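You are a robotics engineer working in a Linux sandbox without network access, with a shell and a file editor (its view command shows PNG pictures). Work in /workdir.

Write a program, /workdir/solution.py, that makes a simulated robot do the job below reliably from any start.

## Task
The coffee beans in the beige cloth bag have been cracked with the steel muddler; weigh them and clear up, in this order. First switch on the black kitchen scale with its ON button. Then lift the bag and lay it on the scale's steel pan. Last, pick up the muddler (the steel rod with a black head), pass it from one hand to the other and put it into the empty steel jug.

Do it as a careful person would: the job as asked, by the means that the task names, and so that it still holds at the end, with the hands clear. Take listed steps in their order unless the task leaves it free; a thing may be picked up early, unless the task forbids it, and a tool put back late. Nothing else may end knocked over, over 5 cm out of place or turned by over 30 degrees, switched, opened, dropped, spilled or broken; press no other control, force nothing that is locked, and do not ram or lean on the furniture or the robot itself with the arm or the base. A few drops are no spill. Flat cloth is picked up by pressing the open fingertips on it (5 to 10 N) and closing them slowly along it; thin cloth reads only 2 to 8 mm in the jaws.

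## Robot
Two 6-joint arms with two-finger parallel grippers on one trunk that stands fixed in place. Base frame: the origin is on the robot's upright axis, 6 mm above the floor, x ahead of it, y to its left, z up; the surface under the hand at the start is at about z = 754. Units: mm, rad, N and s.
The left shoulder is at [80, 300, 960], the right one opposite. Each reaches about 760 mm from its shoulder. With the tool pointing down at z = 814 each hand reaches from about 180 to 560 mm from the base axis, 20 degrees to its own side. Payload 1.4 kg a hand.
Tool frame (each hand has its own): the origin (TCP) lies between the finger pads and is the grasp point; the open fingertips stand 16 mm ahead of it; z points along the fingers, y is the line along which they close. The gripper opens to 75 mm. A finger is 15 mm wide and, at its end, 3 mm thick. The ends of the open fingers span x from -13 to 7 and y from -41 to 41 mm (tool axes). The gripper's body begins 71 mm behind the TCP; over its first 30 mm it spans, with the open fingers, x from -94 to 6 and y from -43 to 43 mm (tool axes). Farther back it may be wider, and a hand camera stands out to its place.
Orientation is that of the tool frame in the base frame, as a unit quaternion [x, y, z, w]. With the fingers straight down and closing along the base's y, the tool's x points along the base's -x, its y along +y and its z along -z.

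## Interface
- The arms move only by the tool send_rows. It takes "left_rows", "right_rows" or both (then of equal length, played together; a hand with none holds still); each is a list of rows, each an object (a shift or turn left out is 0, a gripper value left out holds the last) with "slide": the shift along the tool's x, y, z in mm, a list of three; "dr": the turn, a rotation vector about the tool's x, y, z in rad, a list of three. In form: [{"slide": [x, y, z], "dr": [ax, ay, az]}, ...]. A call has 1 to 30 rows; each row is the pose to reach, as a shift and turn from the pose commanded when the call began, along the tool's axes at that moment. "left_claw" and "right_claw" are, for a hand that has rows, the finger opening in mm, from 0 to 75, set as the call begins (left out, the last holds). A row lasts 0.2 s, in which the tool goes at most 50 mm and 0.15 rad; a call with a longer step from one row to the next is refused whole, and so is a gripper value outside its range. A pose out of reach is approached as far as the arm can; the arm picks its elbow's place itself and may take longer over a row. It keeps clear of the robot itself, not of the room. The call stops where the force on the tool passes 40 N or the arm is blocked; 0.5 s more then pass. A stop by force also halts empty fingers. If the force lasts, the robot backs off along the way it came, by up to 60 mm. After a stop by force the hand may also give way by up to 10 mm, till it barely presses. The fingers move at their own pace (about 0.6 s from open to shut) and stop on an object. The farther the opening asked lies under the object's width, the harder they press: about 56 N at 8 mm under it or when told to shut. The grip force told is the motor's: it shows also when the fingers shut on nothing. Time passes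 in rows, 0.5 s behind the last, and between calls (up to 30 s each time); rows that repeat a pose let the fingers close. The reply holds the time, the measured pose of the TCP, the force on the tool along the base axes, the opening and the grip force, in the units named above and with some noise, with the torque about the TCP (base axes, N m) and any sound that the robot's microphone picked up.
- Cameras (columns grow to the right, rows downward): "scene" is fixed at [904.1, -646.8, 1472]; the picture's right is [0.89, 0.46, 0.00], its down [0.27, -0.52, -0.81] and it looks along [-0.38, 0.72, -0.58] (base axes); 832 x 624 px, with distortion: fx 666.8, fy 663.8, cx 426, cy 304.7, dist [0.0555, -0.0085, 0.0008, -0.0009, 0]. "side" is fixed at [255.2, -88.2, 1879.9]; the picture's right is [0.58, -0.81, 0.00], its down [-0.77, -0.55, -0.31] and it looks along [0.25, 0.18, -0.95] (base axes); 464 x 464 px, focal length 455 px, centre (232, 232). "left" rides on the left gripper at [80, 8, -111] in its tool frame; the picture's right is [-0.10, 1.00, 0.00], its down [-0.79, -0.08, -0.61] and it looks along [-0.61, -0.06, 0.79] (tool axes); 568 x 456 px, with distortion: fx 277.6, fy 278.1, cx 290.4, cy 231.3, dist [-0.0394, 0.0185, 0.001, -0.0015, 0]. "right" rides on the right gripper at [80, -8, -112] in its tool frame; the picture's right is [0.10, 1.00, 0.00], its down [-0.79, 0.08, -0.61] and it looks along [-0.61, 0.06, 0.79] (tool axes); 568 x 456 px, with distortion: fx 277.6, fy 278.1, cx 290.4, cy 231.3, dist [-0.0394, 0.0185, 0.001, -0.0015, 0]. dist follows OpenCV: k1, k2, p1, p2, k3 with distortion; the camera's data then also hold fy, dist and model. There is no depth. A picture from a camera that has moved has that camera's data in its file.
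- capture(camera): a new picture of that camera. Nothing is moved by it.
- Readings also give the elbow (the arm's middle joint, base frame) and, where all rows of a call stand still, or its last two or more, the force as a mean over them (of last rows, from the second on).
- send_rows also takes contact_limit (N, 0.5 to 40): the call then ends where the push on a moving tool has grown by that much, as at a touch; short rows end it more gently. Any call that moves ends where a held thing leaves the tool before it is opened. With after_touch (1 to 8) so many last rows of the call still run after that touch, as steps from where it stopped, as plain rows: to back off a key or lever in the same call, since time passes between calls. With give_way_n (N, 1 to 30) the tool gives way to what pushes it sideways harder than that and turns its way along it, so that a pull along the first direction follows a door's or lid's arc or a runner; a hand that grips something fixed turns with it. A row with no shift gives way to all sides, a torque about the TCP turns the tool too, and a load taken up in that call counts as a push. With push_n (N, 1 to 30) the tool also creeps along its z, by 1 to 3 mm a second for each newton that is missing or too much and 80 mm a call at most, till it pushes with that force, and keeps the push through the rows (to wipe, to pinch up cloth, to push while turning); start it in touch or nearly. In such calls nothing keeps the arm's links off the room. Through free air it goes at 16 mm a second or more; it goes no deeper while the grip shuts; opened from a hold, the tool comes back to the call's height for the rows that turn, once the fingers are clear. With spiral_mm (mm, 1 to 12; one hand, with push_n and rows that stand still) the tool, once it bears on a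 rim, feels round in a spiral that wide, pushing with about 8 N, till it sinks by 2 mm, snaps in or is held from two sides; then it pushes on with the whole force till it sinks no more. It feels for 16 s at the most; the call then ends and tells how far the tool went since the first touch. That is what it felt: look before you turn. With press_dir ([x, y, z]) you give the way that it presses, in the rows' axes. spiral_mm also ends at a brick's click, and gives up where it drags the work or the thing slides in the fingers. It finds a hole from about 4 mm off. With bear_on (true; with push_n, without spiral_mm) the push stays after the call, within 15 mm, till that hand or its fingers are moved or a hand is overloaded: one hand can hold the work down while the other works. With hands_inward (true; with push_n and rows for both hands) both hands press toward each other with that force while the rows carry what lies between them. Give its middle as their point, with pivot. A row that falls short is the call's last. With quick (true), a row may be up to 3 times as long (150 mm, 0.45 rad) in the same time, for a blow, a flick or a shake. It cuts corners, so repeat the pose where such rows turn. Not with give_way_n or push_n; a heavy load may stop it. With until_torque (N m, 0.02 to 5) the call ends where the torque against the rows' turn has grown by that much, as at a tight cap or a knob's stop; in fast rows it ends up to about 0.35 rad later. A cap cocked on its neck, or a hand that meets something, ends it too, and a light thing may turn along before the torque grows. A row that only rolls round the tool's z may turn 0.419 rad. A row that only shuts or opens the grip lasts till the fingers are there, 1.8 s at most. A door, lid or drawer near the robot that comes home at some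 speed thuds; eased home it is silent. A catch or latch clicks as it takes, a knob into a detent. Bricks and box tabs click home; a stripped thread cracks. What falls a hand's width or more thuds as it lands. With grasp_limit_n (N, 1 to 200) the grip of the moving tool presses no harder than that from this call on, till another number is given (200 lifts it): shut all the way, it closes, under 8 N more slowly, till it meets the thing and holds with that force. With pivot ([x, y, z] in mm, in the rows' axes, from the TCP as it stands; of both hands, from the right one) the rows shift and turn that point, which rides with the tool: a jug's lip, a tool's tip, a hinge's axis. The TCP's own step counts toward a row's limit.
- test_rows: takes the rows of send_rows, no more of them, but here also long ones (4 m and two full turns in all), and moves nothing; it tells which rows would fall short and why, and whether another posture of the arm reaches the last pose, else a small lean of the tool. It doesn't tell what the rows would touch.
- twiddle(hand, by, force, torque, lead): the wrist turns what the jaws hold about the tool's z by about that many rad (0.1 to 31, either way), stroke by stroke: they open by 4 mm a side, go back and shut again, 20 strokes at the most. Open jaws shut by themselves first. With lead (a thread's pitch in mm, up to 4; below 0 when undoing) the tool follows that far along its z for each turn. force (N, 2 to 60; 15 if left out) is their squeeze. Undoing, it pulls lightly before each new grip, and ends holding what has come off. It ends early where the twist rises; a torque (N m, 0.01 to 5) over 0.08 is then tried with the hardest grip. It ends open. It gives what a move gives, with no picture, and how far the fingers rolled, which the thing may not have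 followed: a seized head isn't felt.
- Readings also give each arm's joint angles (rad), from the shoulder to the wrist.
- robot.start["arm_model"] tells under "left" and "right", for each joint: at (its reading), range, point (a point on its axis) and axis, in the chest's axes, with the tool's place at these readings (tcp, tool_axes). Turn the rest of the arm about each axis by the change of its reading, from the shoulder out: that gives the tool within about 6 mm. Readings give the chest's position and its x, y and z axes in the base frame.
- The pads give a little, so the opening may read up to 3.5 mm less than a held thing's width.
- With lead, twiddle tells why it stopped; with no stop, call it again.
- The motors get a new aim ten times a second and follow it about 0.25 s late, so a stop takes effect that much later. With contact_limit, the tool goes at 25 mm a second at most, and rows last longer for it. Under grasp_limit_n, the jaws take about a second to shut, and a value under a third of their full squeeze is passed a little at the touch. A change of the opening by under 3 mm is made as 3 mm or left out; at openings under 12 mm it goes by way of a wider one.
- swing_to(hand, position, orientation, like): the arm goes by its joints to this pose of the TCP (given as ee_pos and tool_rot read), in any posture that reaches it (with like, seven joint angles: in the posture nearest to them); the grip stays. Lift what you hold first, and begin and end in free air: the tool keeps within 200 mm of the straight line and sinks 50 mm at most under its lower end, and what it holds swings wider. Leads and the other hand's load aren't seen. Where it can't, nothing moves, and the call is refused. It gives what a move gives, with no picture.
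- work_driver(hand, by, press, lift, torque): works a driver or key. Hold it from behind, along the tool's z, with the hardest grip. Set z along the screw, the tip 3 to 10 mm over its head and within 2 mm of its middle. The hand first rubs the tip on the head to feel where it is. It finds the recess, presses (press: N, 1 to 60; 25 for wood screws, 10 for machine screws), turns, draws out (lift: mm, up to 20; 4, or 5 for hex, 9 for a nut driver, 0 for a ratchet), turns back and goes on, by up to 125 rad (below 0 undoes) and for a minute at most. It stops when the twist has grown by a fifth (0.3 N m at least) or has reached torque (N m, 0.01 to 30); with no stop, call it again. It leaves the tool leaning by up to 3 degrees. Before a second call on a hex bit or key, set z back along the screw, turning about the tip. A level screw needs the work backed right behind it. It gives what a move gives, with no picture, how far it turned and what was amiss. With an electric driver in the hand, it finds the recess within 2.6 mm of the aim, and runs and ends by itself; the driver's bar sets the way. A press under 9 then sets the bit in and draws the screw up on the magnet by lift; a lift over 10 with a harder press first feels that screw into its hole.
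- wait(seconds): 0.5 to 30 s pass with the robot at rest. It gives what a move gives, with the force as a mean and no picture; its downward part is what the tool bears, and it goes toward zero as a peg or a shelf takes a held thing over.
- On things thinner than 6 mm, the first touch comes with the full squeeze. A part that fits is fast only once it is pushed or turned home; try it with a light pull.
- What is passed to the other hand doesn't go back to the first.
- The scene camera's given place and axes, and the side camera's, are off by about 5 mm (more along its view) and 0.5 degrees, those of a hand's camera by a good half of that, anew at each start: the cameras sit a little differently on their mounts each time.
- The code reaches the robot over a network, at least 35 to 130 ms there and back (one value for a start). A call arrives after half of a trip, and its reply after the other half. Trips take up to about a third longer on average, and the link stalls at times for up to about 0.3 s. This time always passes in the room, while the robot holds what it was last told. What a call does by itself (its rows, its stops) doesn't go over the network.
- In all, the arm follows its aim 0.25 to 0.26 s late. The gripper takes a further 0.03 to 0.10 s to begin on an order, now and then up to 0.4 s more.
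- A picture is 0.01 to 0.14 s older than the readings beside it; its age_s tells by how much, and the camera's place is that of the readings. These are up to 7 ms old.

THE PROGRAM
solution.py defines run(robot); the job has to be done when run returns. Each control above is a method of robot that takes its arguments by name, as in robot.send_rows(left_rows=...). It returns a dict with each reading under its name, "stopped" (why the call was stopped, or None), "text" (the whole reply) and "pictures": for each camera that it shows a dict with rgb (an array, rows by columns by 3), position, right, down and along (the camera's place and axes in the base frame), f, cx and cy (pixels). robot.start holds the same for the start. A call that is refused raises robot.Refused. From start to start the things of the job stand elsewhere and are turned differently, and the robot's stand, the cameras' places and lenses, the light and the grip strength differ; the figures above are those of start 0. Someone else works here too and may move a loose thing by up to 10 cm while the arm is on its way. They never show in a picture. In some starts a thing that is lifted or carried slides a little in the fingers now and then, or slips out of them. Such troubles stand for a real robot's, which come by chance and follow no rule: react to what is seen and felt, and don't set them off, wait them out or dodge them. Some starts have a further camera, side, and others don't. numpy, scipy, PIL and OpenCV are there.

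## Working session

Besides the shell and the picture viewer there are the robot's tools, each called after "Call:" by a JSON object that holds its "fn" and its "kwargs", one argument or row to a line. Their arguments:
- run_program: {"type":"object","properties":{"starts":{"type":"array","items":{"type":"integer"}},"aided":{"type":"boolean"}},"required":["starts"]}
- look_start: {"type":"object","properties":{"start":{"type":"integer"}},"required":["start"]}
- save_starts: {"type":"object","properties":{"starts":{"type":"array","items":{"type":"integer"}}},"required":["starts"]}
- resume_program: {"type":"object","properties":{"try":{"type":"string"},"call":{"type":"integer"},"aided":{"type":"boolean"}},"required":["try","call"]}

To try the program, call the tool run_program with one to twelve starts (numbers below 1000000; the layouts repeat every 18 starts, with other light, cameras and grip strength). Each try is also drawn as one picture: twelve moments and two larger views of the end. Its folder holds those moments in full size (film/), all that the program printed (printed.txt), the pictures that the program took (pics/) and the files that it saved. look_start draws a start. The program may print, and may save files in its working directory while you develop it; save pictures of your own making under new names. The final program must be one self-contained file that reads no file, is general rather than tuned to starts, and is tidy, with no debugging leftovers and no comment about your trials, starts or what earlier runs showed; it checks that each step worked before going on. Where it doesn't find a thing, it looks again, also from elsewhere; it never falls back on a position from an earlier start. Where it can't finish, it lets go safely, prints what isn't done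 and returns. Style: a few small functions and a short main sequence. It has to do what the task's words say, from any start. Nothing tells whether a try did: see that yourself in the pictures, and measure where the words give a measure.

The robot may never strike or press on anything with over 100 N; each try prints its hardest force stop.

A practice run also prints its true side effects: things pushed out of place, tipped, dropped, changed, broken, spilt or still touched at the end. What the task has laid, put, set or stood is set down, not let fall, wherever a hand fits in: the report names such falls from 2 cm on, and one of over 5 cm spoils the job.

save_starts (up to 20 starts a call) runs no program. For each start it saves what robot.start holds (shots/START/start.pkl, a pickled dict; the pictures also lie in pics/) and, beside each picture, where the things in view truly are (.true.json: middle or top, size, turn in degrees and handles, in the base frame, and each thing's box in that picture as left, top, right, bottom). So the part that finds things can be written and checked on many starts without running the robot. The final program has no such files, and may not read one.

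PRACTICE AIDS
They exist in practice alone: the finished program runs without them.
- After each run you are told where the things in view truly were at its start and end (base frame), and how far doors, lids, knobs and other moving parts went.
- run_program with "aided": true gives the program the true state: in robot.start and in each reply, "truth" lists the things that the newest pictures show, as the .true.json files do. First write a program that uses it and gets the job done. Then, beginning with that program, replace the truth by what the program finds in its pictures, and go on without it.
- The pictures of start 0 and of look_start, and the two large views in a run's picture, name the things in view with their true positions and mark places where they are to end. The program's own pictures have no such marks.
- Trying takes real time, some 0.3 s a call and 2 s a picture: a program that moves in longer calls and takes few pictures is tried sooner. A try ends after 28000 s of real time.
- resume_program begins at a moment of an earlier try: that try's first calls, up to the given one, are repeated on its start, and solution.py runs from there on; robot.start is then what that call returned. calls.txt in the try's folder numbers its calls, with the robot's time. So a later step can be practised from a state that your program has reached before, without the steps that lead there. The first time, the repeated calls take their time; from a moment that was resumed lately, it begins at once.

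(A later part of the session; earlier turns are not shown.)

```bash
cd /workdir/dev; wc -l p[0-9]_*.py; cat p1_kin.py p2_rig.py
```

```text
  139 p1_kin.py
  194 p2_rig.py
  100 p3_fit.py
  125 p4_find.py
  140 p5_plan.py
   96 p6_look.py
  360 p7_steps.py
 1154 total
"""Switch the scale on, lay the bag on its pan, pass the muddler over and stand it in the jug."""
import cv2
import numpy as np
from scipy.spatial.transform import Rotation

X, Y, Z = 0, 1, 2

# The arms. Joints: swing, shoulder, elbow, wrist pitch, wrist yaw, roll.
SIDES = {"left": 1, "right": -1}
UPPER_ARM, FOREARM, WRIST, HAND, CRANK = 264.0, 252.3, 74.0, 166.3, 43.7
JOINT_LOW = np.array([-2.4, -1.4, 0.15, -1.15, -1.4, -1.95])
JOINT_HIGH = np.array([2.4, 1.95, 2.7, 1.65, 1.4, 1.95])
HOME = np.array([0, 0.466, 1.388, 1.284, 0, 0])
STIFFNESS = np.array([80, 80, 80, 10, 10, 10])  # N m / rad
FRICTION = np.array([3, 9, 6.5, 5.5, 7.5, 5.5]) / 1000  # rad that a joint trails its command
GIVE = np.array([0, 2.7, 0, 8, 11, 0]) / 1000  # rad / N m
PLAY = np.array([0, 0, 0, 2, 2, 0]) / 1000  # rad
PARK = np.array([0.5, -0.3, 1.76, 1.44, 0, 0])  # the left arm's; the right one's is its mirror image
FINGERTIP = np.array([5.0, 0, 16])
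FINGER = ((0, 2, 9, 6), (-8, 4, -12, 12), (-15, 8, -42, 19), (-48, 8, -48, 17))  # balls: x, outward, z, radius
BODY = np.array([  # the hand as balls: tool x, y, z and radius
    [-22, 25, -86, 28], [-22, -25, -86, 28], [-66, 25, -86, 28], [-66, -25, -86, 28],
    [-44, 0, -125, 36], [-44, 0, -166, 42], [80, 0, -111, 18], [35, 0, -135, 12]])

# What the readings hide, as a mean and a spread. Arm: joint zeros, tilt and shift of its foot, camera mount.
ARM_MEAN = np.r_[0, 0, 0.0045, 0, 0, 0, 0, -0.0196, 0, 0, 0, 2, np.zeros(6)]
ARM_SPREAD = np.r_[0.007, 0.005, 0.007, 0.05, 0.035, 0.045, 0.004, 0.005, 0.002, 1, 1.5, 1.5, [2] * 3, [0.0035] * 3]
CAMERA_SPREAD = np.r_[4, 4, 7, [0.007] * 3]
SLOTS = {"left": slice(0, 18), "right": slice(18, 36), "scene": slice(36, 42), "side": slice(42, 48),
         "scale": slice(48, 52), "jitter": slice(52, 58)}
JITTER = np.r_[[0.6] * 3, [0.002] * 3]

WORK_HEIGHT = 758.0  # first guess of the table's height, which the cameras correct
CRUISE = 170  # height over the table at which the hands travel
PAN_HEIGHT, BOARD_HEIGHT, MUDDLER_LENGTH = 24.0, 29.0, 210.0
BAR_FRONT, BAR_END, BAR_LOW, BAR_HIGH = 182, 422, 820, 893  # the crossbar on which the arms stand
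PRESSES = (7, 14, 22, 30)  # N on the ON button, try by try
LOADS = {  # balls that cover a carried thing: x, y, z, radius
    "bag": np.array([(x, y, 30, 28) for x, y in ((-50, 0), (40, 0), (0, -40), (10, 100), (-35, 130), (-75, 125))]),
    "muddler": np.array([(x, 0, 0, 13) for x in (13, 60, 105, 150, 197)]),
}


# ---------------------------------------------------------------- geometry

def shift(x=0.0, y=0.0, z=0.0):
    offset = np.stack(np.broadcast_arrays(x, y, z), -1)
    frame = np.tile(np.eye(4), offset.shape[:-1] + (1, 1))
    frame[..., :3, 3] = offset
    return frame


def turn(axis, angle):
    frame, i, j = shift(np.zeros(np.shape(angle))), (axis + 1) % 3, (axis + 2) % 3
    frame[..., i, i] = frame[..., j, j] = np.cos(angle)
    frame[..., j, i], frame[..., i, j] = np.sin(angle), -np.sin(angle)
    return frame


def frame_of(position, rotation):
    frame = shift(*position)
    frame[:3, :3] = rotation
    return frame


def nudge(six):
    """Frame for a shift and a rotation vector."""
    return frame_of(six[:3], cv2.Rodrigues(np.array(six[3:], float))[0])


def place(frame, points):
    """Points (n by 3) of a frame, or of a stack of frames, in the parent frame."""
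    return np.asarray(points) @ frame[..., :3, :3].swapaxes(-1, -2) + frame[..., None, :3, 3]


def where(frame):
    return frame[..., :3, 3]


def length(vectors):
    return np.linalg.norm(vectors, axis=-1)


def unit(vectors):
    return vectors / np.maximum(length(vectors), 1e-9)[..., None]


def grid(*axes):
    """All combinations of the values, as one flat array for each axis."""
    return [values.ravel() for values in np.meshgrid(*axes, indexing="ij")]


def pointing(heading, dip, roll=0.0):
    """Tool orientation with the fingers toward a heading, so far below the horizon."""
    return turn(Z, heading) @ turn(Y, np.pi / 2 + dip) @ turn(Z, roll)


# ---------------------------------------------------------------- arm model

def links(side, joints):
    """Frames of the six joints and of the tool, as the motors tell them."""
    q = np.moveaxis(joints, -1, 0)
    frames = [shift(60, 300 * side, 960) @ turn(Z, q[0])]
    for step in (shift(x=20) @ turn(Y, q[1]), shift(z=UPPER_ARM) @ turn(Y, q[2]),
                 shift(z=FOREARM) @ turn(Y, q[3]), shift(z=WRIST) @ turn(X, q[4]),
                 turn(Z, q[5]), shift(CRANK, 0, HAND)):
        frames.append(frames[-1] @ step)
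    return frames


def solve_joints(side, tool):
    """Joint angles for a tool frame; the elbow comes out straight where it is out of reach."""
    wrist = where(tool @ shift(-CRANK, 0, -HAND)) - [60, 300 * side, 960]
    swing = np.arctan2(wrist[..., Y], wrist[..., X])
    rest = turn(Z, -swing) @ tool
    pitch = np.arctan2(rest[..., X, Z], rest[..., Z, Z]) % (2 * np.pi)
    rest = turn(Y, -pitch) @ rest
    yaw = np.arctan2(-rest[..., Y, Z], rest[..., Z, Z])
    rest = turn(X, -yaw) @ rest
    out = length(wrist[..., :2]) - 20 - WRIST * np.sin(pitch)
    up = wrist[..., Z] - WRIST * np.cos(pitch)
    elbow = np.arccos(np.clip((out**2 + up**2 - UPPER_ARM**2 - FOREARM**2) / (2 * UPPER_ARM * FOREARM), -1, 1))
    shoulder = np.arctan2(out, up) - np.arctan2(FOREARM * np.sin(elbow), UPPER_ARM + FOREARM * np.cos(elbow))
    roll = np.arctan2(rest[..., Y, X], rest[..., X, X])
    return np.stack([swing, shoulder, elbow, pitch - shoulder - elbow, yaw, roll], -1)


def torques(side, joints, force, at=(0, 0, 0)):
    """Joint torques (N m) of a force at a point of the tool."""
    frames = links(side, joints)
    point = where(frames[-1] @ shift(*at))
    return np.stack([(np.cross(point - where(frame), force) * frame[..., :3, axis]).sum(-1)
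                     for frame, axis in zip(frames, (Z, Y, Y, Y, X, Z))], -1) / 1000


def sag(side, joints):
    """Give and play of the gears under the hand's weight, which the motors do not see."""
    load = torques(side, joints, [0, 0, -8.8], at=(-35, 0, -120))
    return load * GIVE + np.tanh(load / 0.1) * PLAY


class Trouble(Exception):
    """A step cannot be done."""


class Arm:
    """One arm: true poses from its readings, and moves in joint space."""

    def __init__(self, rig, name):
        self.rig, self.name, self.side = rig, name, SIDES[name]
        self.command = self.joints()
        self.mount = np.linalg.inv(self.told()) @ camera_frame(rig.reply["pictures"][name])
        self.carrying, self.held, self.load = None, None, np.zeros((0, 4))

    def read(self, key):
        return self.rig.reply[f"{self.name}_{key}"]

    def told(self):
        return frame_of(self.read("ee_pos"), Rotation.from_quat(self.read("tool_rot")).as_matrix())

    def joints(self):
        return solve_joints(self.side, self.told())

    def bias(self, errors=None):
        """Error of the joint zeros, and the frame that corrects the arm as a whole."""
        errors = (self.rig.errors if errors is None else errors)[SLOTS[self.name]]
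        tilt = nudge(np.r_[0, 0, 0, errors[6:9]])
        home, bent = links(self.side, np.array([HOME, HOME + errors[:6] + sag(self.side, HOME)]))[-1]
        return errors[:6], shift(*(where(home) - where(tilt @ bent) + errors[9:12])) @ tilt

    def frames(self, joints, errors=None):
        zeros, base = self.bias(errors)
        return [base @ frame for frame in links(self.side, joints + zeros + sag(self.side, joints))]

    def tool(self):
        return self.frames(self.joints())[-1]

    def solve(self, tool, slack=0.0):
        """Joint readings at which the tool truly has this frame; NaN where it cannot."""
        zeros, base = self.bias()
        joints = solve_joints(self.side, np.linalg.inv(base) @ tool)
        reached = joints[..., 2] > 0.01
        joints = joints - zeros - sag(self.side, joints)
        reached &= ((joints > JOINT_LOW - slack) & (joints < JOINT_HIGH + slack)).all(-1)
        return np.where(reached[..., None], joints, np.nan)

    def balls(self, joints, opening=None):
        """Centres and radii of balls that cover the arm's far half, its hand and its load."""
        frames, half = self.frames(joints), (opening or self.read("finger_gap")) / 2
        fingers = [[x, sign * (half + out), z, radius] for x, out, z, radius in FINGER for sign in (1, -1)]
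        parts = np.vstack([fingers, BODY, self.load])
        elbow, wrist = where(frames[2]), where(frames[3])
        forearm = np.stack([elbow + (wrist - elbow) * part for part in (0, 0.33, 0.67, 1)], -2)
        return np.concatenate([place(frames[-1], parts[:, :3]), forearm], -2), np.r_[parts[:, 3], [42] * 4]

    def send(self, path, claw=None):
        """Command these joint angles, one row each."""
        for first in range(0, len(path), 30):
            part = np.array(path[first:first + 30])
            steps = np.linalg.inv(links(self.side, self.command)[-1]) @ links(self.side, part)[-1]
            rows = [{"slide": where(step).tolist(), "dr": Rotation.from_matrix(step[:3, :3]).as_rotvec().tolist()}
                    for step in steps]
            fingers = {} if claw is None else {f"{self.name}_claw": claw}
            try:
                self.rig.reply = self.rig.robot.send_rows(**{f"{self.name}_rows": rows}, **fingers)
            except self.rig.robot.Refused as refusal:
                raise Trouble(str(refusal)) from None
            stop = self.rig.reply["stopped"]
            self.command = self.joints() if stop else part[-1]
            if stop and claw is None:
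                if "left the tool" in stop and self.carrying:
                    raise Trouble(f"the {self.release()} slipped out of the {self.name} hand")
                raise Trouble(stop)

    def follow(self, *goals, pace=1.0):
        """Move the command through joint goals, at a share of the full pace."""
        path = [self.command]
        for goal in goals:
            tools = links(self.side, np.linspace(path[-1], goal, 11))[-1]
            far = length(np.diff(where(tools), axis=0)).max() / 35
            turned = length(np.diff(tools[:, :3, :3], axis=0).reshape(-1, 9)).max() / 0.16
            path += list(np.linspace(path[-1], goal, int(10 * max(far, turned) / pace) + 2)[1:])
        self.send(path[1:])

    def grip(self, opening):
        self.send([self.command], claw=opening)

    def hold(self, name, frame):
        """Note that the hand now carries a thing that has this frame."""
        self.carrying, self.held = name, np.linalg.inv(self.tool()) @ frame
        self.load = np.c_[place(self.held, LOADS[name][:, :3]), LOADS[name][:, 3]]
        self.rig.found.pop(name, None)

    def release(self):
        """Note that the hand is empty, and that what it carried is to be looked for below. Returns its name."""
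        name, self.carrying, self.load = self.carrying, None, np.zeros((0, 4))
        if name and name != self.rig.other(self).carrying:
            frame = self.tool() @ self.held
            self.rig.found[name] = np.r_[where(frame)[:2], self.rig.level(name), np.arctan2(frame[Y, X], frame[X, X])]
        return name

    def settle(self, goal, within=1.5):
        """Work the command until friction and load no longer keep the tool off its goal."""
        for _ in range(6):
            miss, lag = goal - self.joints(), self.command - self.joints()
            if length(where(links(self.side, goal)[-1]) - where(self.told())) < within:
                break
            reverse = (miss * lag < 0) & (np.abs(miss) > 0.002)
            self.follow(self.command + miss + reverse * np.sign(miss) * FRICTION)

    def leaning(self, joints, force):
        """The command with which the fingertips, held at these joint angles, press down with a force."""
        return joints + torques(self.side, joints, [0, 0, -force], FINGERTIP) / STIFFNESS


def camera_frame(picture):
    return frame_of(picture["position"], np.column_stack([picture[axis] for axis in ("right", "down", "along")]))


class View:
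    """A picture, and the way from the base frame into it."""

    def __init__(self, rig, name, picture):
        self.rig, self.name, self.picture, self.arm = rig, name, picture, rig.arms.get(name)
        self.told = camera_frame(picture)
        self.image = np.log(picture["rgb"].astype(np.float32) + 12)
        if self.arm:
            self.joints = solve_joints(self.arm.side, self.told @ np.linalg.inv(self.arm.mount))
            self.hide_gripper(self.arm.read("finger_gap") / 2)

    def hide_gripper(self, half):
        parts = [[[x, sign * (half + out), z] for x, out, z in
                  ((9, -2, 19), (9, 5, 19), (-14, -2, 0), (-45, -2, -66), (12, -2, -66), (12, 32, -66), (12, 20, -35))]
                 for sign in (1, -1)]
        parts.append([[x, y, z] for y in (-45, 45) for x, z in ((10, -64), (-30, -71), (-94, -110), (0, -125))])
        mask = np.zeros(self.image.shape[:2], np.uint8)
        for part in parts:
            cv2.fillConvexPoly(mask, cv2.convexHull(self.pixels(part, self.arm.mount).astype(np.int32)), 1)
        self.image[mask > 0] = np.nan

    def frame(self, errors=None):
        errors = self.rig.errors if errors is None else errors
        seat = self.arm.frames(self.joints, errors)[-1] @ self.arm.mount if self.arm else self.told
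        return seat @ nudge(errors[SLOTS[self.name]][-6:] + errors[SLOTS["jitter"]])

    def pixels(self, points, frame=None):
        frame, picture = self.frame() if frame is None else frame, self.picture
        x, y, depth = np.moveaxis((np.asarray(points) - where(frame)) @ frame[:3, :3], -1, 0)
        x, y = np.clip([x, y] / np.maximum(depth, 1e-3), -1.6, 1.6)
        k1, k2, p1, p2, k3 = picture.get("dist", np.zeros(5))
        square = np.minimum(x * x + y * y, 2.0)
        radial = 1 + square * (k1 + square * (k2 + square * k3))
        u = x * radial + 2 * p1 * x * y + p2 * (square + 2 * x * x)
        v = y * radial + p1 * (square + 2 * y * y) + 2 * p2 * x * y
        return np.stack([picture["f"] * u + picture["cx"], picture.get("fy", picture["f"]) * v + picture["cy"]], -1)

    def tone(self, mix, blur):
        """The picture's log colours made into one channel, by weights or by a function, and smoothed."""
        return cv2.GaussianBlur(mix(self.image) if callable(mix) else self.image @ np.float32(mix), (0, 0), blur)


def sample(image, pixels):
    """Values of an image at a 2-D array of pixel positions; NaN outside."""
    return cv2.remap(image, pixels.astype(np.float32), None, cv2.INTER_LINEAR,
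                     borderMode=cv2.BORDER_CONSTANT, borderValue=np.nan)


class Rig:
    """The robot with its latest readings, and what has been learnt about it and the room."""

    def __init__(self, robot):
        self.robot, self.reply = robot, robot.start
        self.errors = np.r_[ARM_MEAN, ARM_MEAN, np.zeros(12), 0, 0, WORK_HEIGHT + PAN_HEIGHT, 0, np.zeros(6)]
        self.doubt = np.diag(np.r_[ARM_SPREAD, ARM_SPREAD, CAMERA_SPREAD, CAMERA_SPREAD, 0, 0, 12, 0, JITTER]**2)
        self.arms = {name: Arm(self, name) for name in SIDES}
        self.fixed = [name for name in ("scene", "side") if name in robot.start["pictures"]]
        self.found = {}  # the things' poses: x, y, z of the foot, and heading
        self.explored = np.array([(60, 300 * side, 0, 300) for side in SIDES.values()])  # ground without tall clutter
        self.sketches, self.alarms, self.presses = dict(SKETCHES), set(), list(PRESSES)
        self.bag_arm = self.cloth = self.taker = self.origin = None

    def look(self, name):
        return View(self, name, self.robot.capture(camera=name)["pictures"][name])

    @property
    def table(self):
        return self.errors[SLOTS["scale"]][Z] - PAN_HEIGHT

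    def level(self, name):
        return self.table + (BOARD_HEIGHT if name == "bag" else 0)

    def other(self, arm):
        return next(other for other in self.arms.values() if other is not arm)
```

```bash
cd /workdir/dev; cat p3_fit.py p4_find.py
```

```text
# ---------------------------------------------------------------- seeing

GREY = (1 / 3, 1 / 3, 1 / 3)


def rim(x, y, z, half_x, half_y, corner, count):
    """Edge marks round a rounded rectangle that is brighter than its surroundings.

    A mark is a point, the way to its bright side and the way along its edge."""
    marks = []
    for quarter, signs in enumerate(((1, 1), (-1, 1), (-1, -1), (1, -1))):
        inner = np.array([half_x - corner, half_y - corner, 0])
        for angle in (quarter + np.array([0.125, 0.375, 0.625, 0.875])) * np.pi / 2 if corner else []:
            out = np.array([np.cos(angle), np.sin(angle), 0])
            marks.append((inner * [*signs, 0] + corner * out, out))
        out = np.round([np.cos(quarter * np.pi / 2), np.sin(quarter * np.pi / 2), 0])
        for part in (np.arange(count) + 0.5) / max(count, 1) * 2 - 1:
            marks.append((out * [half_x, half_y, 0] + part * inner * np.cross([0, 0, 1], out), out))
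    return np.array([(point + [x, y, z], -out, np.cross([0, 0, 1], out)) for point, out in marks])


ON_BUTTON = np.array([-108.2, 48, -4.8])
SCALE_MARKS = np.vstack([rim(0, 0, 0, 74.9, 72.8, 26.5, 8), rim(-108.2, 0, -6, 10.6, 23.6, 0, 4),
                         rim(*ON_BUTTON, 8.6, 8.6, 8.6, 0), rim(*ON_BUTTON * [1, -1, 1], 8.6, 8.6, 8.6, 0)])


def standing(x, y, z, heading):
    return shift(x, y, z) @ turn(Z, heading)


def marks_in_picture(view, marks, camera):
    """Pixels of marks, given the camera's frame among them, and the way across each edge."""
    pixels, bright, along = (view.pixels(marks[:, 0] + step, camera) for step in (0, marks[:, 1], marks[:, 2]))
    across = unit((along - pixels)[:, ::-1] * [1, -1])
    return pixels, across * np.sign((across * (bright - pixels)).sum(1))[:, None]


def fit_edges(view, model, mean, doubt, mix=GREY):
    """Fit a model's edges to a picture, starting from a belief about its parameters.

    model(parameters) gives the edge marks and the camera's frame among them.
    Returns the new belief and the share of the marks that lie on an edge."""
    values, axes = np.linalg.eigh(doubt)
    root = axes * np.sqrt(np.maximum(values, 0))

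    def linear(offset):
        pixels, across = marks_in_picture(view, *model(mean + root @ offset))
        moved = [model(mean + root @ offset + column * 0.01) for column in root.T]
        slopes = [(view.pixels(marks[:, 0], camera) - pixels) / 0.01 for marks, camera in moved]
        return pixels, across, np.array(slopes)

    def steps(image, pixels, across, width):
        return np.nan_to_num(sample(image, pixels + across * width) - sample(image, pixels - across * width))

    random, offset = np.random.default_rng(0), np.zeros(len(mean))
    for spread, blur in ((1.2, 3.0), (0.4, 2.0), (0.15, 1.2)):
        pixels, across, slopes = linear(offset)
        trials = random.normal(size=(8000, len(mean))) * spread * random.uniform(0.2, 1, (8000, 1))
        contrast = steps(view.tone(mix, blur), pixels + np.tensordot(trials, slopes, 1), across, blur)
        offset = offset + trials[np.tanh(contrast / 0.3).sum(1).argmax()]
    image = view.tone(mix, 0.7)
    for reach in (6, 4, 2.5, 2):
        pixels, across, slopes = linear(offset)
        slopes, search = (slopes * across).sum(-1), np.arange(-reach, reach + 0.1, 0.25)
        contrast = steps(np.exp(image), pixels + search[:, None, None] * across, across, 0.7)
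        best = contrast.argmax(0)
        seen = (best > 0) & (best < len(search) - 1) & (contrast.max(0) > 8)
        wanted, miss = search[best] + offset @ slopes, search[best]
        for _ in range(6):
            weight = seen / (1 + (miss / (reach / 5))**2) / 0.6**2
            information = np.eye(len(mean)) + slopes * weight @ slopes.T
            offset = np.linalg.solve(information, slopes * weight @ wanted)
            miss = wanted - offset @ slopes
    share = np.mean(seen & (np.abs(miss) < 1))
    return mean + root @ offset, root @ np.linalg.solve(information, root.T), share, length(offset)


def fit_scale(rig, view):
    """Fit the scale in a picture. That tells where it is, and how the camera and its arm are off."""
    def model(errors):
        return SCALE_MARKS, np.linalg.inv(standing(*errors[SLOTS["scale"]])) @ view.frame(errors)

    errors, doubt, share, surprise = fit_edges(view, model, rig.errors, rig.doubt)
    note('fit', view.name, share, surprise)
    if share < 0.4 or surprise > 6:
        return False
    jitter = SLOTS["jitter"]
    errors[jitter], doubt[jitter], doubt[:, jitter] = 0, 0, 0
    doubt[jitter, jitter] = np.diag(JITTER**2)
    rig.errors, rig.doubt = errors, doubt
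    rig.found["scale"] = errors[SLOTS["scale"]] - [0, 0, PAN_HEIGHT, 0]
    return True


def reset_scale(rig, x, y, heading):
    free = SLOTS["scale"].start + np.array([0, 1, 3])
    rig.errors[free], rig.doubt[free], rig.doubt[:, free] = (x, y, heading), 0, 0
    rig.doubt[free, free] = np.array([15, 15, 0.08])**2


RED, BLUE, COOLNESS, REDNESS = (1, 0, 0), (0, 0, 1), (-1, 0, 1), (1, -1, 0)
HUES = np.float32([(1, -1, 0), (0, 1, -1)]).T


def more(step):
    return lambda difference: difference / step


def less(step):
    return more(-step)


def unlike(step):
    return lambda difference: np.abs(difference) / step


def alike(step):
    return lambda difference: 2 - np.abs(difference) / step


def arc(radius, start, end):
    angles = np.radians(np.linspace(start, end, 17))
    return (radius * np.c_[np.cos(angles), np.sin(angles)]).tolist()


# A sketch is a list of strokes: a line seen from above, its height over the thing's foot, the colour mix to
# look at, the offsets to its left to compare with, and how the line should differ from what lies there.
SKETCHES = {
    "scale": [([(-50, -60), (55, -62), (62, 55), (-50, 60)], 24, BLUE, [-28], more(0.5)),
              ([(-86, -55), (-86, 55)], 18, RED, [-25], less(0.9)),
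              ([(-85, -67), (-126, -64), (-126, 64), (-85, 67)], 18, RED, [28], less(0.2)),
              ([(-55, -50), (55, -50), (55, 50), (-55, 50)], 24, BLUE, [70], alike(0.15)),
              ([(-108, -16), (-108, 16)], 18, BLUE, [-20, 20], more(0.25))],
    "muddler": [([(35, 0), (115, 0)], 14, BLUE, [-21, 21], more(0.35)),
                ([(115, 0), (200, 0)], 14, BLUE, [-21, 21], more(0.35)),
                ([(8, 0), (20, 0)], 14, RED, [-21, 21], less(0.25)),
                ([(18, -6), (18, 6)], 20, RED, [-17], less(0.7)),
                ([(9, -6), (9, 6)], 14, RED, [22], less(0.25)),
                ([(198, -4), (198, 4)], 14, BLUE, [-24], more(0.35)),
                ([(10, 26), (190, 26)], 8, GREY, [-52], alike(0.25))],
    "jug": [(arc(26, -160, 160), 111, COOLNESS, [-19], more(0.15)),
            ([(-44, -3)] + arc(35, -135, -15), 111, BLUE, [-5, 4], more(0.22)),
            (arc(35, 15, 135) + [(-44, 3)], 111, BLUE, [-5, 4], more(0.22)),
            ([(44, 0), (58, 0)], 98, BLUE, [-16, 16], more(0.5))],
    "bag": [([(12, 76), (19, 45), (22, 0), (20, -22), (14, -38)], 17, GREY, [-9, 9], less(0.15)),
            ([(-18, 66), (-30, 45), (-44, 20), (-54, 2)], 15, GREY, [-8, 8], less(0.12)),
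            ([(22, 81), (35, 62), (48, 44)], 17, GREY, [-7, 7], less(0.12)),
            ([(-30, 73), (-60, 56), (-75, 15), (-72, -20), (-50, -55), (-15, -68)], 3, GREY, [-8, 8], less(0.08)),
            ([(0, 120), (-25, 132), (-60, 135)], 0, BLUE, [-30, 30], more(0.4))],
    "steel end": [(arc(7, 0, 360), 202, RED, [-12], more(0.3)), (arc(7, 0, 360), 202, BLUE, [-12], more(0.5))],
}


def cloth_hue(view, pose):
    patch = place(standing(*pose), np.stack(grid(range(-25, 25), range(-25, 25), [15]), -1))
    return np.nanmedian(sample(view.image @ HUES, view.pixels([patch])), (0, 1))


def crumpled_bag(hue):
    """A sketch of the bag that holds when its creases have changed: a pouch of this hue, and the pale tail."""
    def cloth(image):
        return np.maximum(1 - length(cv2.blur(np.nan_to_num(image) @ HUES, (5, 5)) - hue) / 0.11, 0)

    return [(arc(48, 140, 215), 12, cloth, [-36], more(0.5)),
            (arc(52, 215, 290), 12, cloth, [-36], more(0.5)),
            ([(48, -35), (48, 45)], 12, cloth, [-36], more(0.5)),
            (arc(22, 150, 400), 15, cloth, [-85], more(0.5)),
            ([(8, 118), (-22, 130), (-62, 128)], 10, BLUE, [-32, 105], more(0.5))]


def pairs(line, offsets):
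    """Points along a line, each with a point to its side."""
    line = np.array(line, float)
    way = np.r_[0, np.cumsum(length(np.diff(line, axis=0)))]
    stops = np.linspace(1, way[-1] - 1, int(np.clip(way[-1] / 9, 2, 10)))
    ahead, behind = (np.stack([np.interp(stops + step, way, axis) for axis in line.T], -1) for step in (1, -1))
    points, left = (ahead + behind) / 2, unit(ahead - behind)[:, ::-1] * [-1, 1]
    return np.vstack([np.stack([points, points + offset * left], 1) for offset in offsets])


def likeness(view, sketch, middle, span, step, headings):
    """How well (1 at best) a sketch fits, for each heading and each place of a level grid round a middle."""
    count, faults = 2 * int(span / step) + 1, 0
    for line, height, mix, offsets, test in sketch:
        points = pairs(line, offsets)
        border = int(length(points).max() / step) + 2
        ticks = (np.arange(count + 2 * border) - border - count // 2) * step
        ground = np.stack(np.meshgrid(ticks, ticks, [0.0], indexing="ij"), -1)[:, :, 0] + middle
        tone = sample(view.tone(mix, 0.5), view.pixels(ground + [0, 0, height]))
        tone = cv2.GaussianBlur(tone, (0, 0), min(np.abs(offsets).min() / 4, 3) / step)
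        scores = np.zeros((len(headings), count, count), np.float32)
        for score, heading in zip(scores, headings):
            for (i, j), (k, m) in np.round(points @ turn(Z, heading)[:2, :2].T / step).astype(int) + border:
                difference = tone[i:i + count, j:j + count] - tone[k:k + count, m:m + count]
                score += cv2.patchNaNs(test(difference)).clip(-1, 1)
        faults = faults + (1 - scores / len(points))**2 / len(sketch)
        if 'PARTS' in globals(): PARTS.append(scores / len(points))  # dev
    return 1 - np.sqrt(faults), ground[border:-border, border:-border]


def pinpoint(view, sketch, pose):
    """The score and the middle of the well-fitting poses near a rough one."""
    headings = pose[3] + np.linspace(-15, 15, 11) / size(sketch)
    scores, places = likeness(view, sketch, pose[:3], 12, 1.5, headings)
    weights = np.exp((scores - scores.max()) / 0.02)
    weights /= weights.sum()
    return scores.max(), np.r_[np.tensordot(weights.sum(0), places, 2), weights.sum((1, 2)) @ headings]


def size(sketch):
    return max(length(np.array(stroke[0])).max() for stroke in sketch)


def spot(view, sketch, middle, span):
    """The few poses (x, y, z, heading) round a middle at which a sketch fits best, with their scores."""
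    headings = np.linspace(0, 2 * np.pi, int(size(sketch) / 2), endpoint=False)
    scores, places = likeness(view, sketch, middle, span, 2 + size(sketch) / 65, headings)
    best = []
    for _ in range(3):
        k, i, j = np.unravel_index(scores.argmax(), scores.shape)
        best.append(pinpoint(view, sketch, np.r_[places[i, j], headings[k]]))
        scores[:, length(places - places[i, j]) < 50] = -1
    return sorted(best, key=lambda fit: -fit[0])
```

```bash
cd /workdir/dev; cat p5_plan.py p6_look.py; cat sk.py
```

```text
# ---------------------------------------------------------------- moving about

POSTS = {  # upright cylinders that cover a thing: x, y, radius, height
    "scale": [(0, 0, 92, 24), (-70, 0, 88, 24)],
    "jug": [(0, 0, 46, 112), (52, 0, 32, 108)],
    "filled jug": [(0, 0, 85, 215)],
    "bag": [(0, 0, 130, -6), (0, 0, 75, 18), (-30, 120, 55, 5)],
    "muddler": [(x, 0, 24, 26) for x in (15, 60, 105, 150, 195)],
}


def posts(name, pose):
    x, y, radius, height = np.transpose(POSTS[name])
    return np.c_[place(standing(*pose), np.c_[x, y, height]), radius]


def gaps(arm, joints, ignore=()):
    """Room (mm) between each ball of the arm and the nearest thing that is known to be there."""
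    rig, other = arm.rig, arm.rig.other(arm)
    centres, radii = arm.balls(joints)
    x, y, z = np.moveaxis(centres, -1, 0)
    room = np.minimum(z - rig.table, np.max([x - BAR_FRONT, z - BAR_HIGH, BAR_LOW - z, np.abs(y) - BAR_END], 0))
    trunk = [(60, 300, 1020, 60), (60, -300, 1020, 60), (-30, 0, 2000, 45)]
    things = [posts(name, pose) for name, pose in rig.found.items() if name not in ignore]
    for post_x, post_y, top, radius in np.vstack([trunk, *things]):
        room = np.minimum(room, np.maximum(np.hypot(x - post_x, y - post_y) - radius, z - top))
    if "arm" not in ignore:
        for centre, radius in zip(*other.balls(other.command)):
            room = np.minimum(room, length(centres - centre) - radius)
    return room - radii


def headroom(arm, joints):
    """Height of the arm over the table, less an allowance for tall clutter away from the things that were found."""
    centres, radii = arm.balls(joints)
    away = np.full(centres.shape[:-1], np.inf)
    for x, y, _, radius in arm.rig.explored:
        away = np.minimum(away, np.hypot(centres[..., X] - x, centres[..., Y] - y) - radius)
    return (centres[..., Z] - radii - np.clip(1.2 * (away + radii - 100), 0, 120)).min(-1) - arm.rig.table


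def strain(joints):
    """Grows as a posture nears the limits of the joints."""
    return (((2 * joints - JOINT_LOW - JOINT_HIGH) / (JOINT_HIGH - JOINT_LOW))**6).sum(-1)


def weigh_plans(arm, stages, cost, room=25, ignore=(), balls=slice(None)):
    """Joint angles for tool frames (stage by plan), and each plan's cost with its strain and lack of room."""
    joints = arm.solve(np.array(stages))
    possible = np.isfinite(joints).all((0, 2))
    free = gaps(arm, joints[:, possible], ignore)[..., balls].min((0, 2))
    extra = np.full(len(possible), np.inf)
    extra[possible] = np.where(free > 0, 3 * np.maximum(1 - free / room, 0)**2, np.inf)
    extra[possible] += 0.5 * strain(joints[:, possible]).max(0)
    return joints, cost + extra


def cheapest(joints, cost):
    note('plan', cost.min(), np.argmin(cost), joints[-1, np.argmin(cost)])
    if not np.isfinite(cost.min()):
        raise Trouble("out of reach")
    return joints[:, np.argmin(cost)]


def travel(arm, goal):
    """Go to joint angles by a short way that stays high and clear of things."""
    if np.allclose(arm.command, goal):
        return
    part, random, best = np.linspace(0, 1, 25)[:, None, None], np.random.default_rng(0), np.zeros((2, 1, 6))
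    for spread in (0.5, 0.25, 0.1):
        detours = best + random.normal(size=(2, 150, 6)) * np.linspace(0, spread, 150)[:, None]
        ways = arm.command + part * (goal - arm.command) + np.sin(np.pi * part) * detours[0]
        ways += np.sin(2 * np.pi * part) * detours[1] / 3
        free, height = gaps(arm, ways).min(-1), headroom(arm, ways)
        tips = where(links(arm.side, ways)[-1])
        from_end = np.minimum(length(tips - tips[0]), length(tips - tips[-1]))
        tight = (np.minimum(35, free[[0, -1]].min() + 0.2 * from_end) - free).max(0)
        low = (np.minimum(CRUISE, height[[0, -1]].min() + 0.7 * from_end) - height).max(0)
        beyond = ((ways < JOINT_LOW - 0.1) | (ways > JOINT_HIGH + 0.1))[1:].any((0, 2))
        long = length(np.diff(tips, axis=0)).sum(0) / 8 + 10 * length(np.diff(ways, axis=0)).sum(0)
        choice = np.argmin(4 * tight + low + long + 1000 * beyond)
        best = detours[:, [choice]]
    if tight[choice] > 8 or low[choice] > 25: note('travel', arm.name, tight[choice], low[choice], free[:, choice].min())  # dev
    if len(arm.load): note('carry', tips[:, choice, Z].max() - arm.rig.table)  # dev
    arm.follow(*ways[3::3, choice], pace=0.6 if len(arm.load) else 1.0)


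def park(arm):
    """Take an empty hand out of the way."""
    if not arm.carrying:
        travel(arm, PARK * [arm.side, 1, 1, 1, 1, 1])


def rise(arm, stages):
    """Go back up through those of the stages that the hand has passed."""
    nearest = length(where(links(arm.side, stages)[-1]) - where(arm.told())).argmin()
    arm.follow(*stages[nearest::-1], pace=0.3)


def bearing(arm, point):
    return np.arctan2(point[Y] - 300 * arm.side, point[X] - 60)


def reach(arm, point):
    return np.hypot(point[Y] - 300 * arm.side, point[X] - 60)


def by_fingertips(frames):
    """Tool frames whose fingertips have their lowest edge where these frames have their origin."""
    return frames @ shift(0.5 + 6 * np.tanh(frames[..., Z, X] / 0.3), 0, -FINGERTIP[Z])


def outline(name, pose):
    """Points round the top of a thing."""
    return np.array([post[:3] + post[3] * turn(Z, angle)[:3, X] for post in posts(name, pose) for angle in range(6)])


def behind_bar(eyes, points):
    """For each eye, the share of the points that the crossbar hides from it."""
    rays = eyes[:, None] - points
    heights = np.linspace(BAR_LOW, BAR_HIGH, 4)[:, None, None]
    x, y, _ = np.moveaxis(points + rays * ((heights - points[:, Z]) / rays[..., Z])[..., None], -1, 0)
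    return ((x < BAR_FRONT) & (np.abs(y) < BAR_END)).any(0).mean(1)


def viewpoints(arm, points, distance=280):
    """Postures from which the hand's camera has some points in view, clear of its fingers and load, with costs."""
    aside, dip, roll, far = grid(np.linspace(-0.9, 0.9, 7), np.linspace(0.4, 2.2, 10), np.linspace(-1.5, 1.5, 7),
                                 np.array([0.85, 1, 1.2, 1.4, 1.7, 2.1, 2.7]))
    sight = where(arm.mount) + (distance * far)[:, None] * unit(np.array([-0.25, 0.4 * bool(arm.carrying), 0.97]))
    target = points.mean(0)
    tools = shift(*target) @ pointing(bearing(arm, target) + aside, dip, roll) @ shift(*-sight.T)
    eyes = tools @ arm.mount
    _, down, depth = place(np.linalg.inv(eyes), points).T
    hidden = np.maximum(np.abs(down / depth + 0.46) - 0.3, 0).max(0) + 2 * behind_bar(where(eyes), points)
    cost = 0.3 * aside**2 + 0.1 * roll**2 + 1.5 * (dip - 1.6)**2 + 2 * np.abs(far - 1) + 12 * hidden
    joints, cost = weigh_plans(arm, [tools], cost + np.maximum(reach(arm, where(tools).T) - 500, 0) / 40, room=40)
    return joints, np.where(headroom(arm, joints[0]) > 160, cost, np.inf)


# ---------------------------------------------------------------- finding the things

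SURE = {"scale": 0.6, "muddler": 0.72, "jug": 0.6, "bag": 0.52}  # least likeness at which a thing counts as seen


def hints(rig, name, arms):
    """Where a thing may be: where it was last, where the fixed cameras suggest, where the hands' cameras do."""
    if name in rig.found:
        yield rig.found[name]
    for arm in rig.arms.values():
        park(arm)
    sketch, level = rig.sketches[name], rig.level(name)
    for camera in rig.fixed: record('fixed', '', rig.look(camera), 0, [0])  # dev
    fits = [fit for camera in rig.fixed for fit in spot(rig.look(camera), sketch, [500, 0, level], 850)]
    for score, pose in sorted(fits, key=lambda fit: -fit[0]):
        note('hint', name, score, pose)
        if score > SURE[name] - 0.1:
            yield pose
    for out, swing in zip(*grid([330, 600], [0.3, -0.7, 1.3])):
        for arm in arms:
            target = np.array([60 + out * np.cos(swing), (300 + out * np.sin(swing)) * arm.side, level])
            score, pose = spot(look_at(arm, target[None], 520), sketch, target, 450)[0]
            note('survey', name, score, pose); record('survey', '', rig.look(arm.name), 0, target)  # dev
            if score > SURE[name] - 0.1:
                yield pose


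def look_at(arm, points, distance=280):
    park(arm.rig.other(arm))
    travel(arm, cheapest(*viewpoints(arm, points, distance))[0])
    return arm.rig.look(arm.name)


def measure(rig, view, name, hint):
    """The exact pose of a thing that a close picture shows near a hint, or None."""
    score, pose = spot(view, rig.sketches[name], [*hint[:2], rig.level(name)], 200)[0]
    record('measure', name, view, score, pose)  # dev
    if score < SURE[name]:
        return None
    if name == "scale":
        reset_scale(rig, *pose[[0, 1, 3]])
        return rig.found["scale"] if fit_scale(rig, view) else None
    return pose


def locate(rig, name, arm=None):
    """Find a thing, and measure it with the camera of this hand or else of the better placed one."""
    arms = [arm] if arm else rig.arms.values()
    for pose in hints(rig, name, arms):
        for _ in range(3):
            hint, costs = pose, {arm: viewpoints(arm, outline(name, pose))[1].min() for arm in arms}
            if min(reach(arm, hint) for arm in arms) > 900 or not np.isfinite(min(costs.values())):
                break
            view = look_at(min(costs, key=costs.get), outline(name, hint))
            pose = measure(rig, view, name, hint)
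            if pose is None:
                break
            if length((pose - hint)[:2]) < 40:
                rig.found[name], rig.explored = pose, np.vstack([rig.explored, posts(name, pose)])
                return view
    raise Trouble(f"the {name} is not to be seen")


def check_in_place(rig, name):
    """Raise the alarm where a camera shows that a thing has been moved; once at most for each camera."""
    for camera in [*rig.fixed, *rig.arms]:
        view = rig.look(camera)
        score, pose = spot(view, rig.sketches[name], rig.found[name][:3], 130)[0]
        record('hover', name, view, score, pose - rig.found[name])  # dev
        if score > SURE[name] and length((pose - rig.found[name])[:2]) > 22 and (camera, name) not in rig.alarms:
            rig.alarms.add((camera, name))
            raise Trouble(f"the {name} seems to have been moved")


def come_down(arm, name, stages, force):
    """Go down on a thing through the stages, from the first, and bear on it with a force."""
    try:
        check_in_place(arm.rig, name)
        for before, goal in zip(stages, stages[1:-1]):
            arm.follow(arm.command + goal - before, pace=0.3)
            arm.settle(goal)
        check_in_place(arm.rig, name)
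        arm.follow(arm.command + arm.leaning(stages[-1], force) - stages[-2], pace=0.2)
    except Trouble:
        rise(arm, stages)
        raise


def approach(arm, name, plans):
    """Bring the hand to the first stage of the best plan for a thing. Returns all its stages."""
    park(arm.rig.other(arm))
    stages = cheapest(*plans(arm, standing(*arm.rig.found[name])))
    travel(arm, stages[0])
    return stages
CYAN=(0,.5,.5)
HALF=[([(120, 0), (160, 0)], 14, CYAN, [-24, 24], more(0.5)),
    ([(160, 0), (200, 0)], 14, CYAN, [-24, 24], more(0.5)),
    ([(120, 0), (200, 0)], 14, COOLNESS, [-24, 24], more(0.2)),
    ([(200, -4), (200, 4)], 14, CYAN, [-28, -45], more(0.4)),
    ([(130, 26), (235, 26), (235, -26), (130, -26)], 8, CYAN, [18,-52], alike(0.12)),
    ([(130, 26), (235, 26), (235, -26), (130, -26)], 8, COOLNESS, [18], alike(0.05)),
    ([(130, 26), (235, 26)], 8, REDNESS, [-52,-70], alike(0.03))]
HALF[4]=([(130, 26), (235, 26), (235, -26), (130, -26)], 8, CYAN, [18], alike(0.12))
SK=HALF+[([(35, 0), (120, 0)], 14, CYAN, [-20, 20], more(0.45)),
    ([(8, 0), (20, 0)], 14, RED, [-21, 21], less(0.1)),
    ([(18, -6), (18, 6)], 20, RED, [-17], less(0.7)),
    ([(60, 21), (200, 21)], 8, CYAN, [-42, 16], alike(0.14))]
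```

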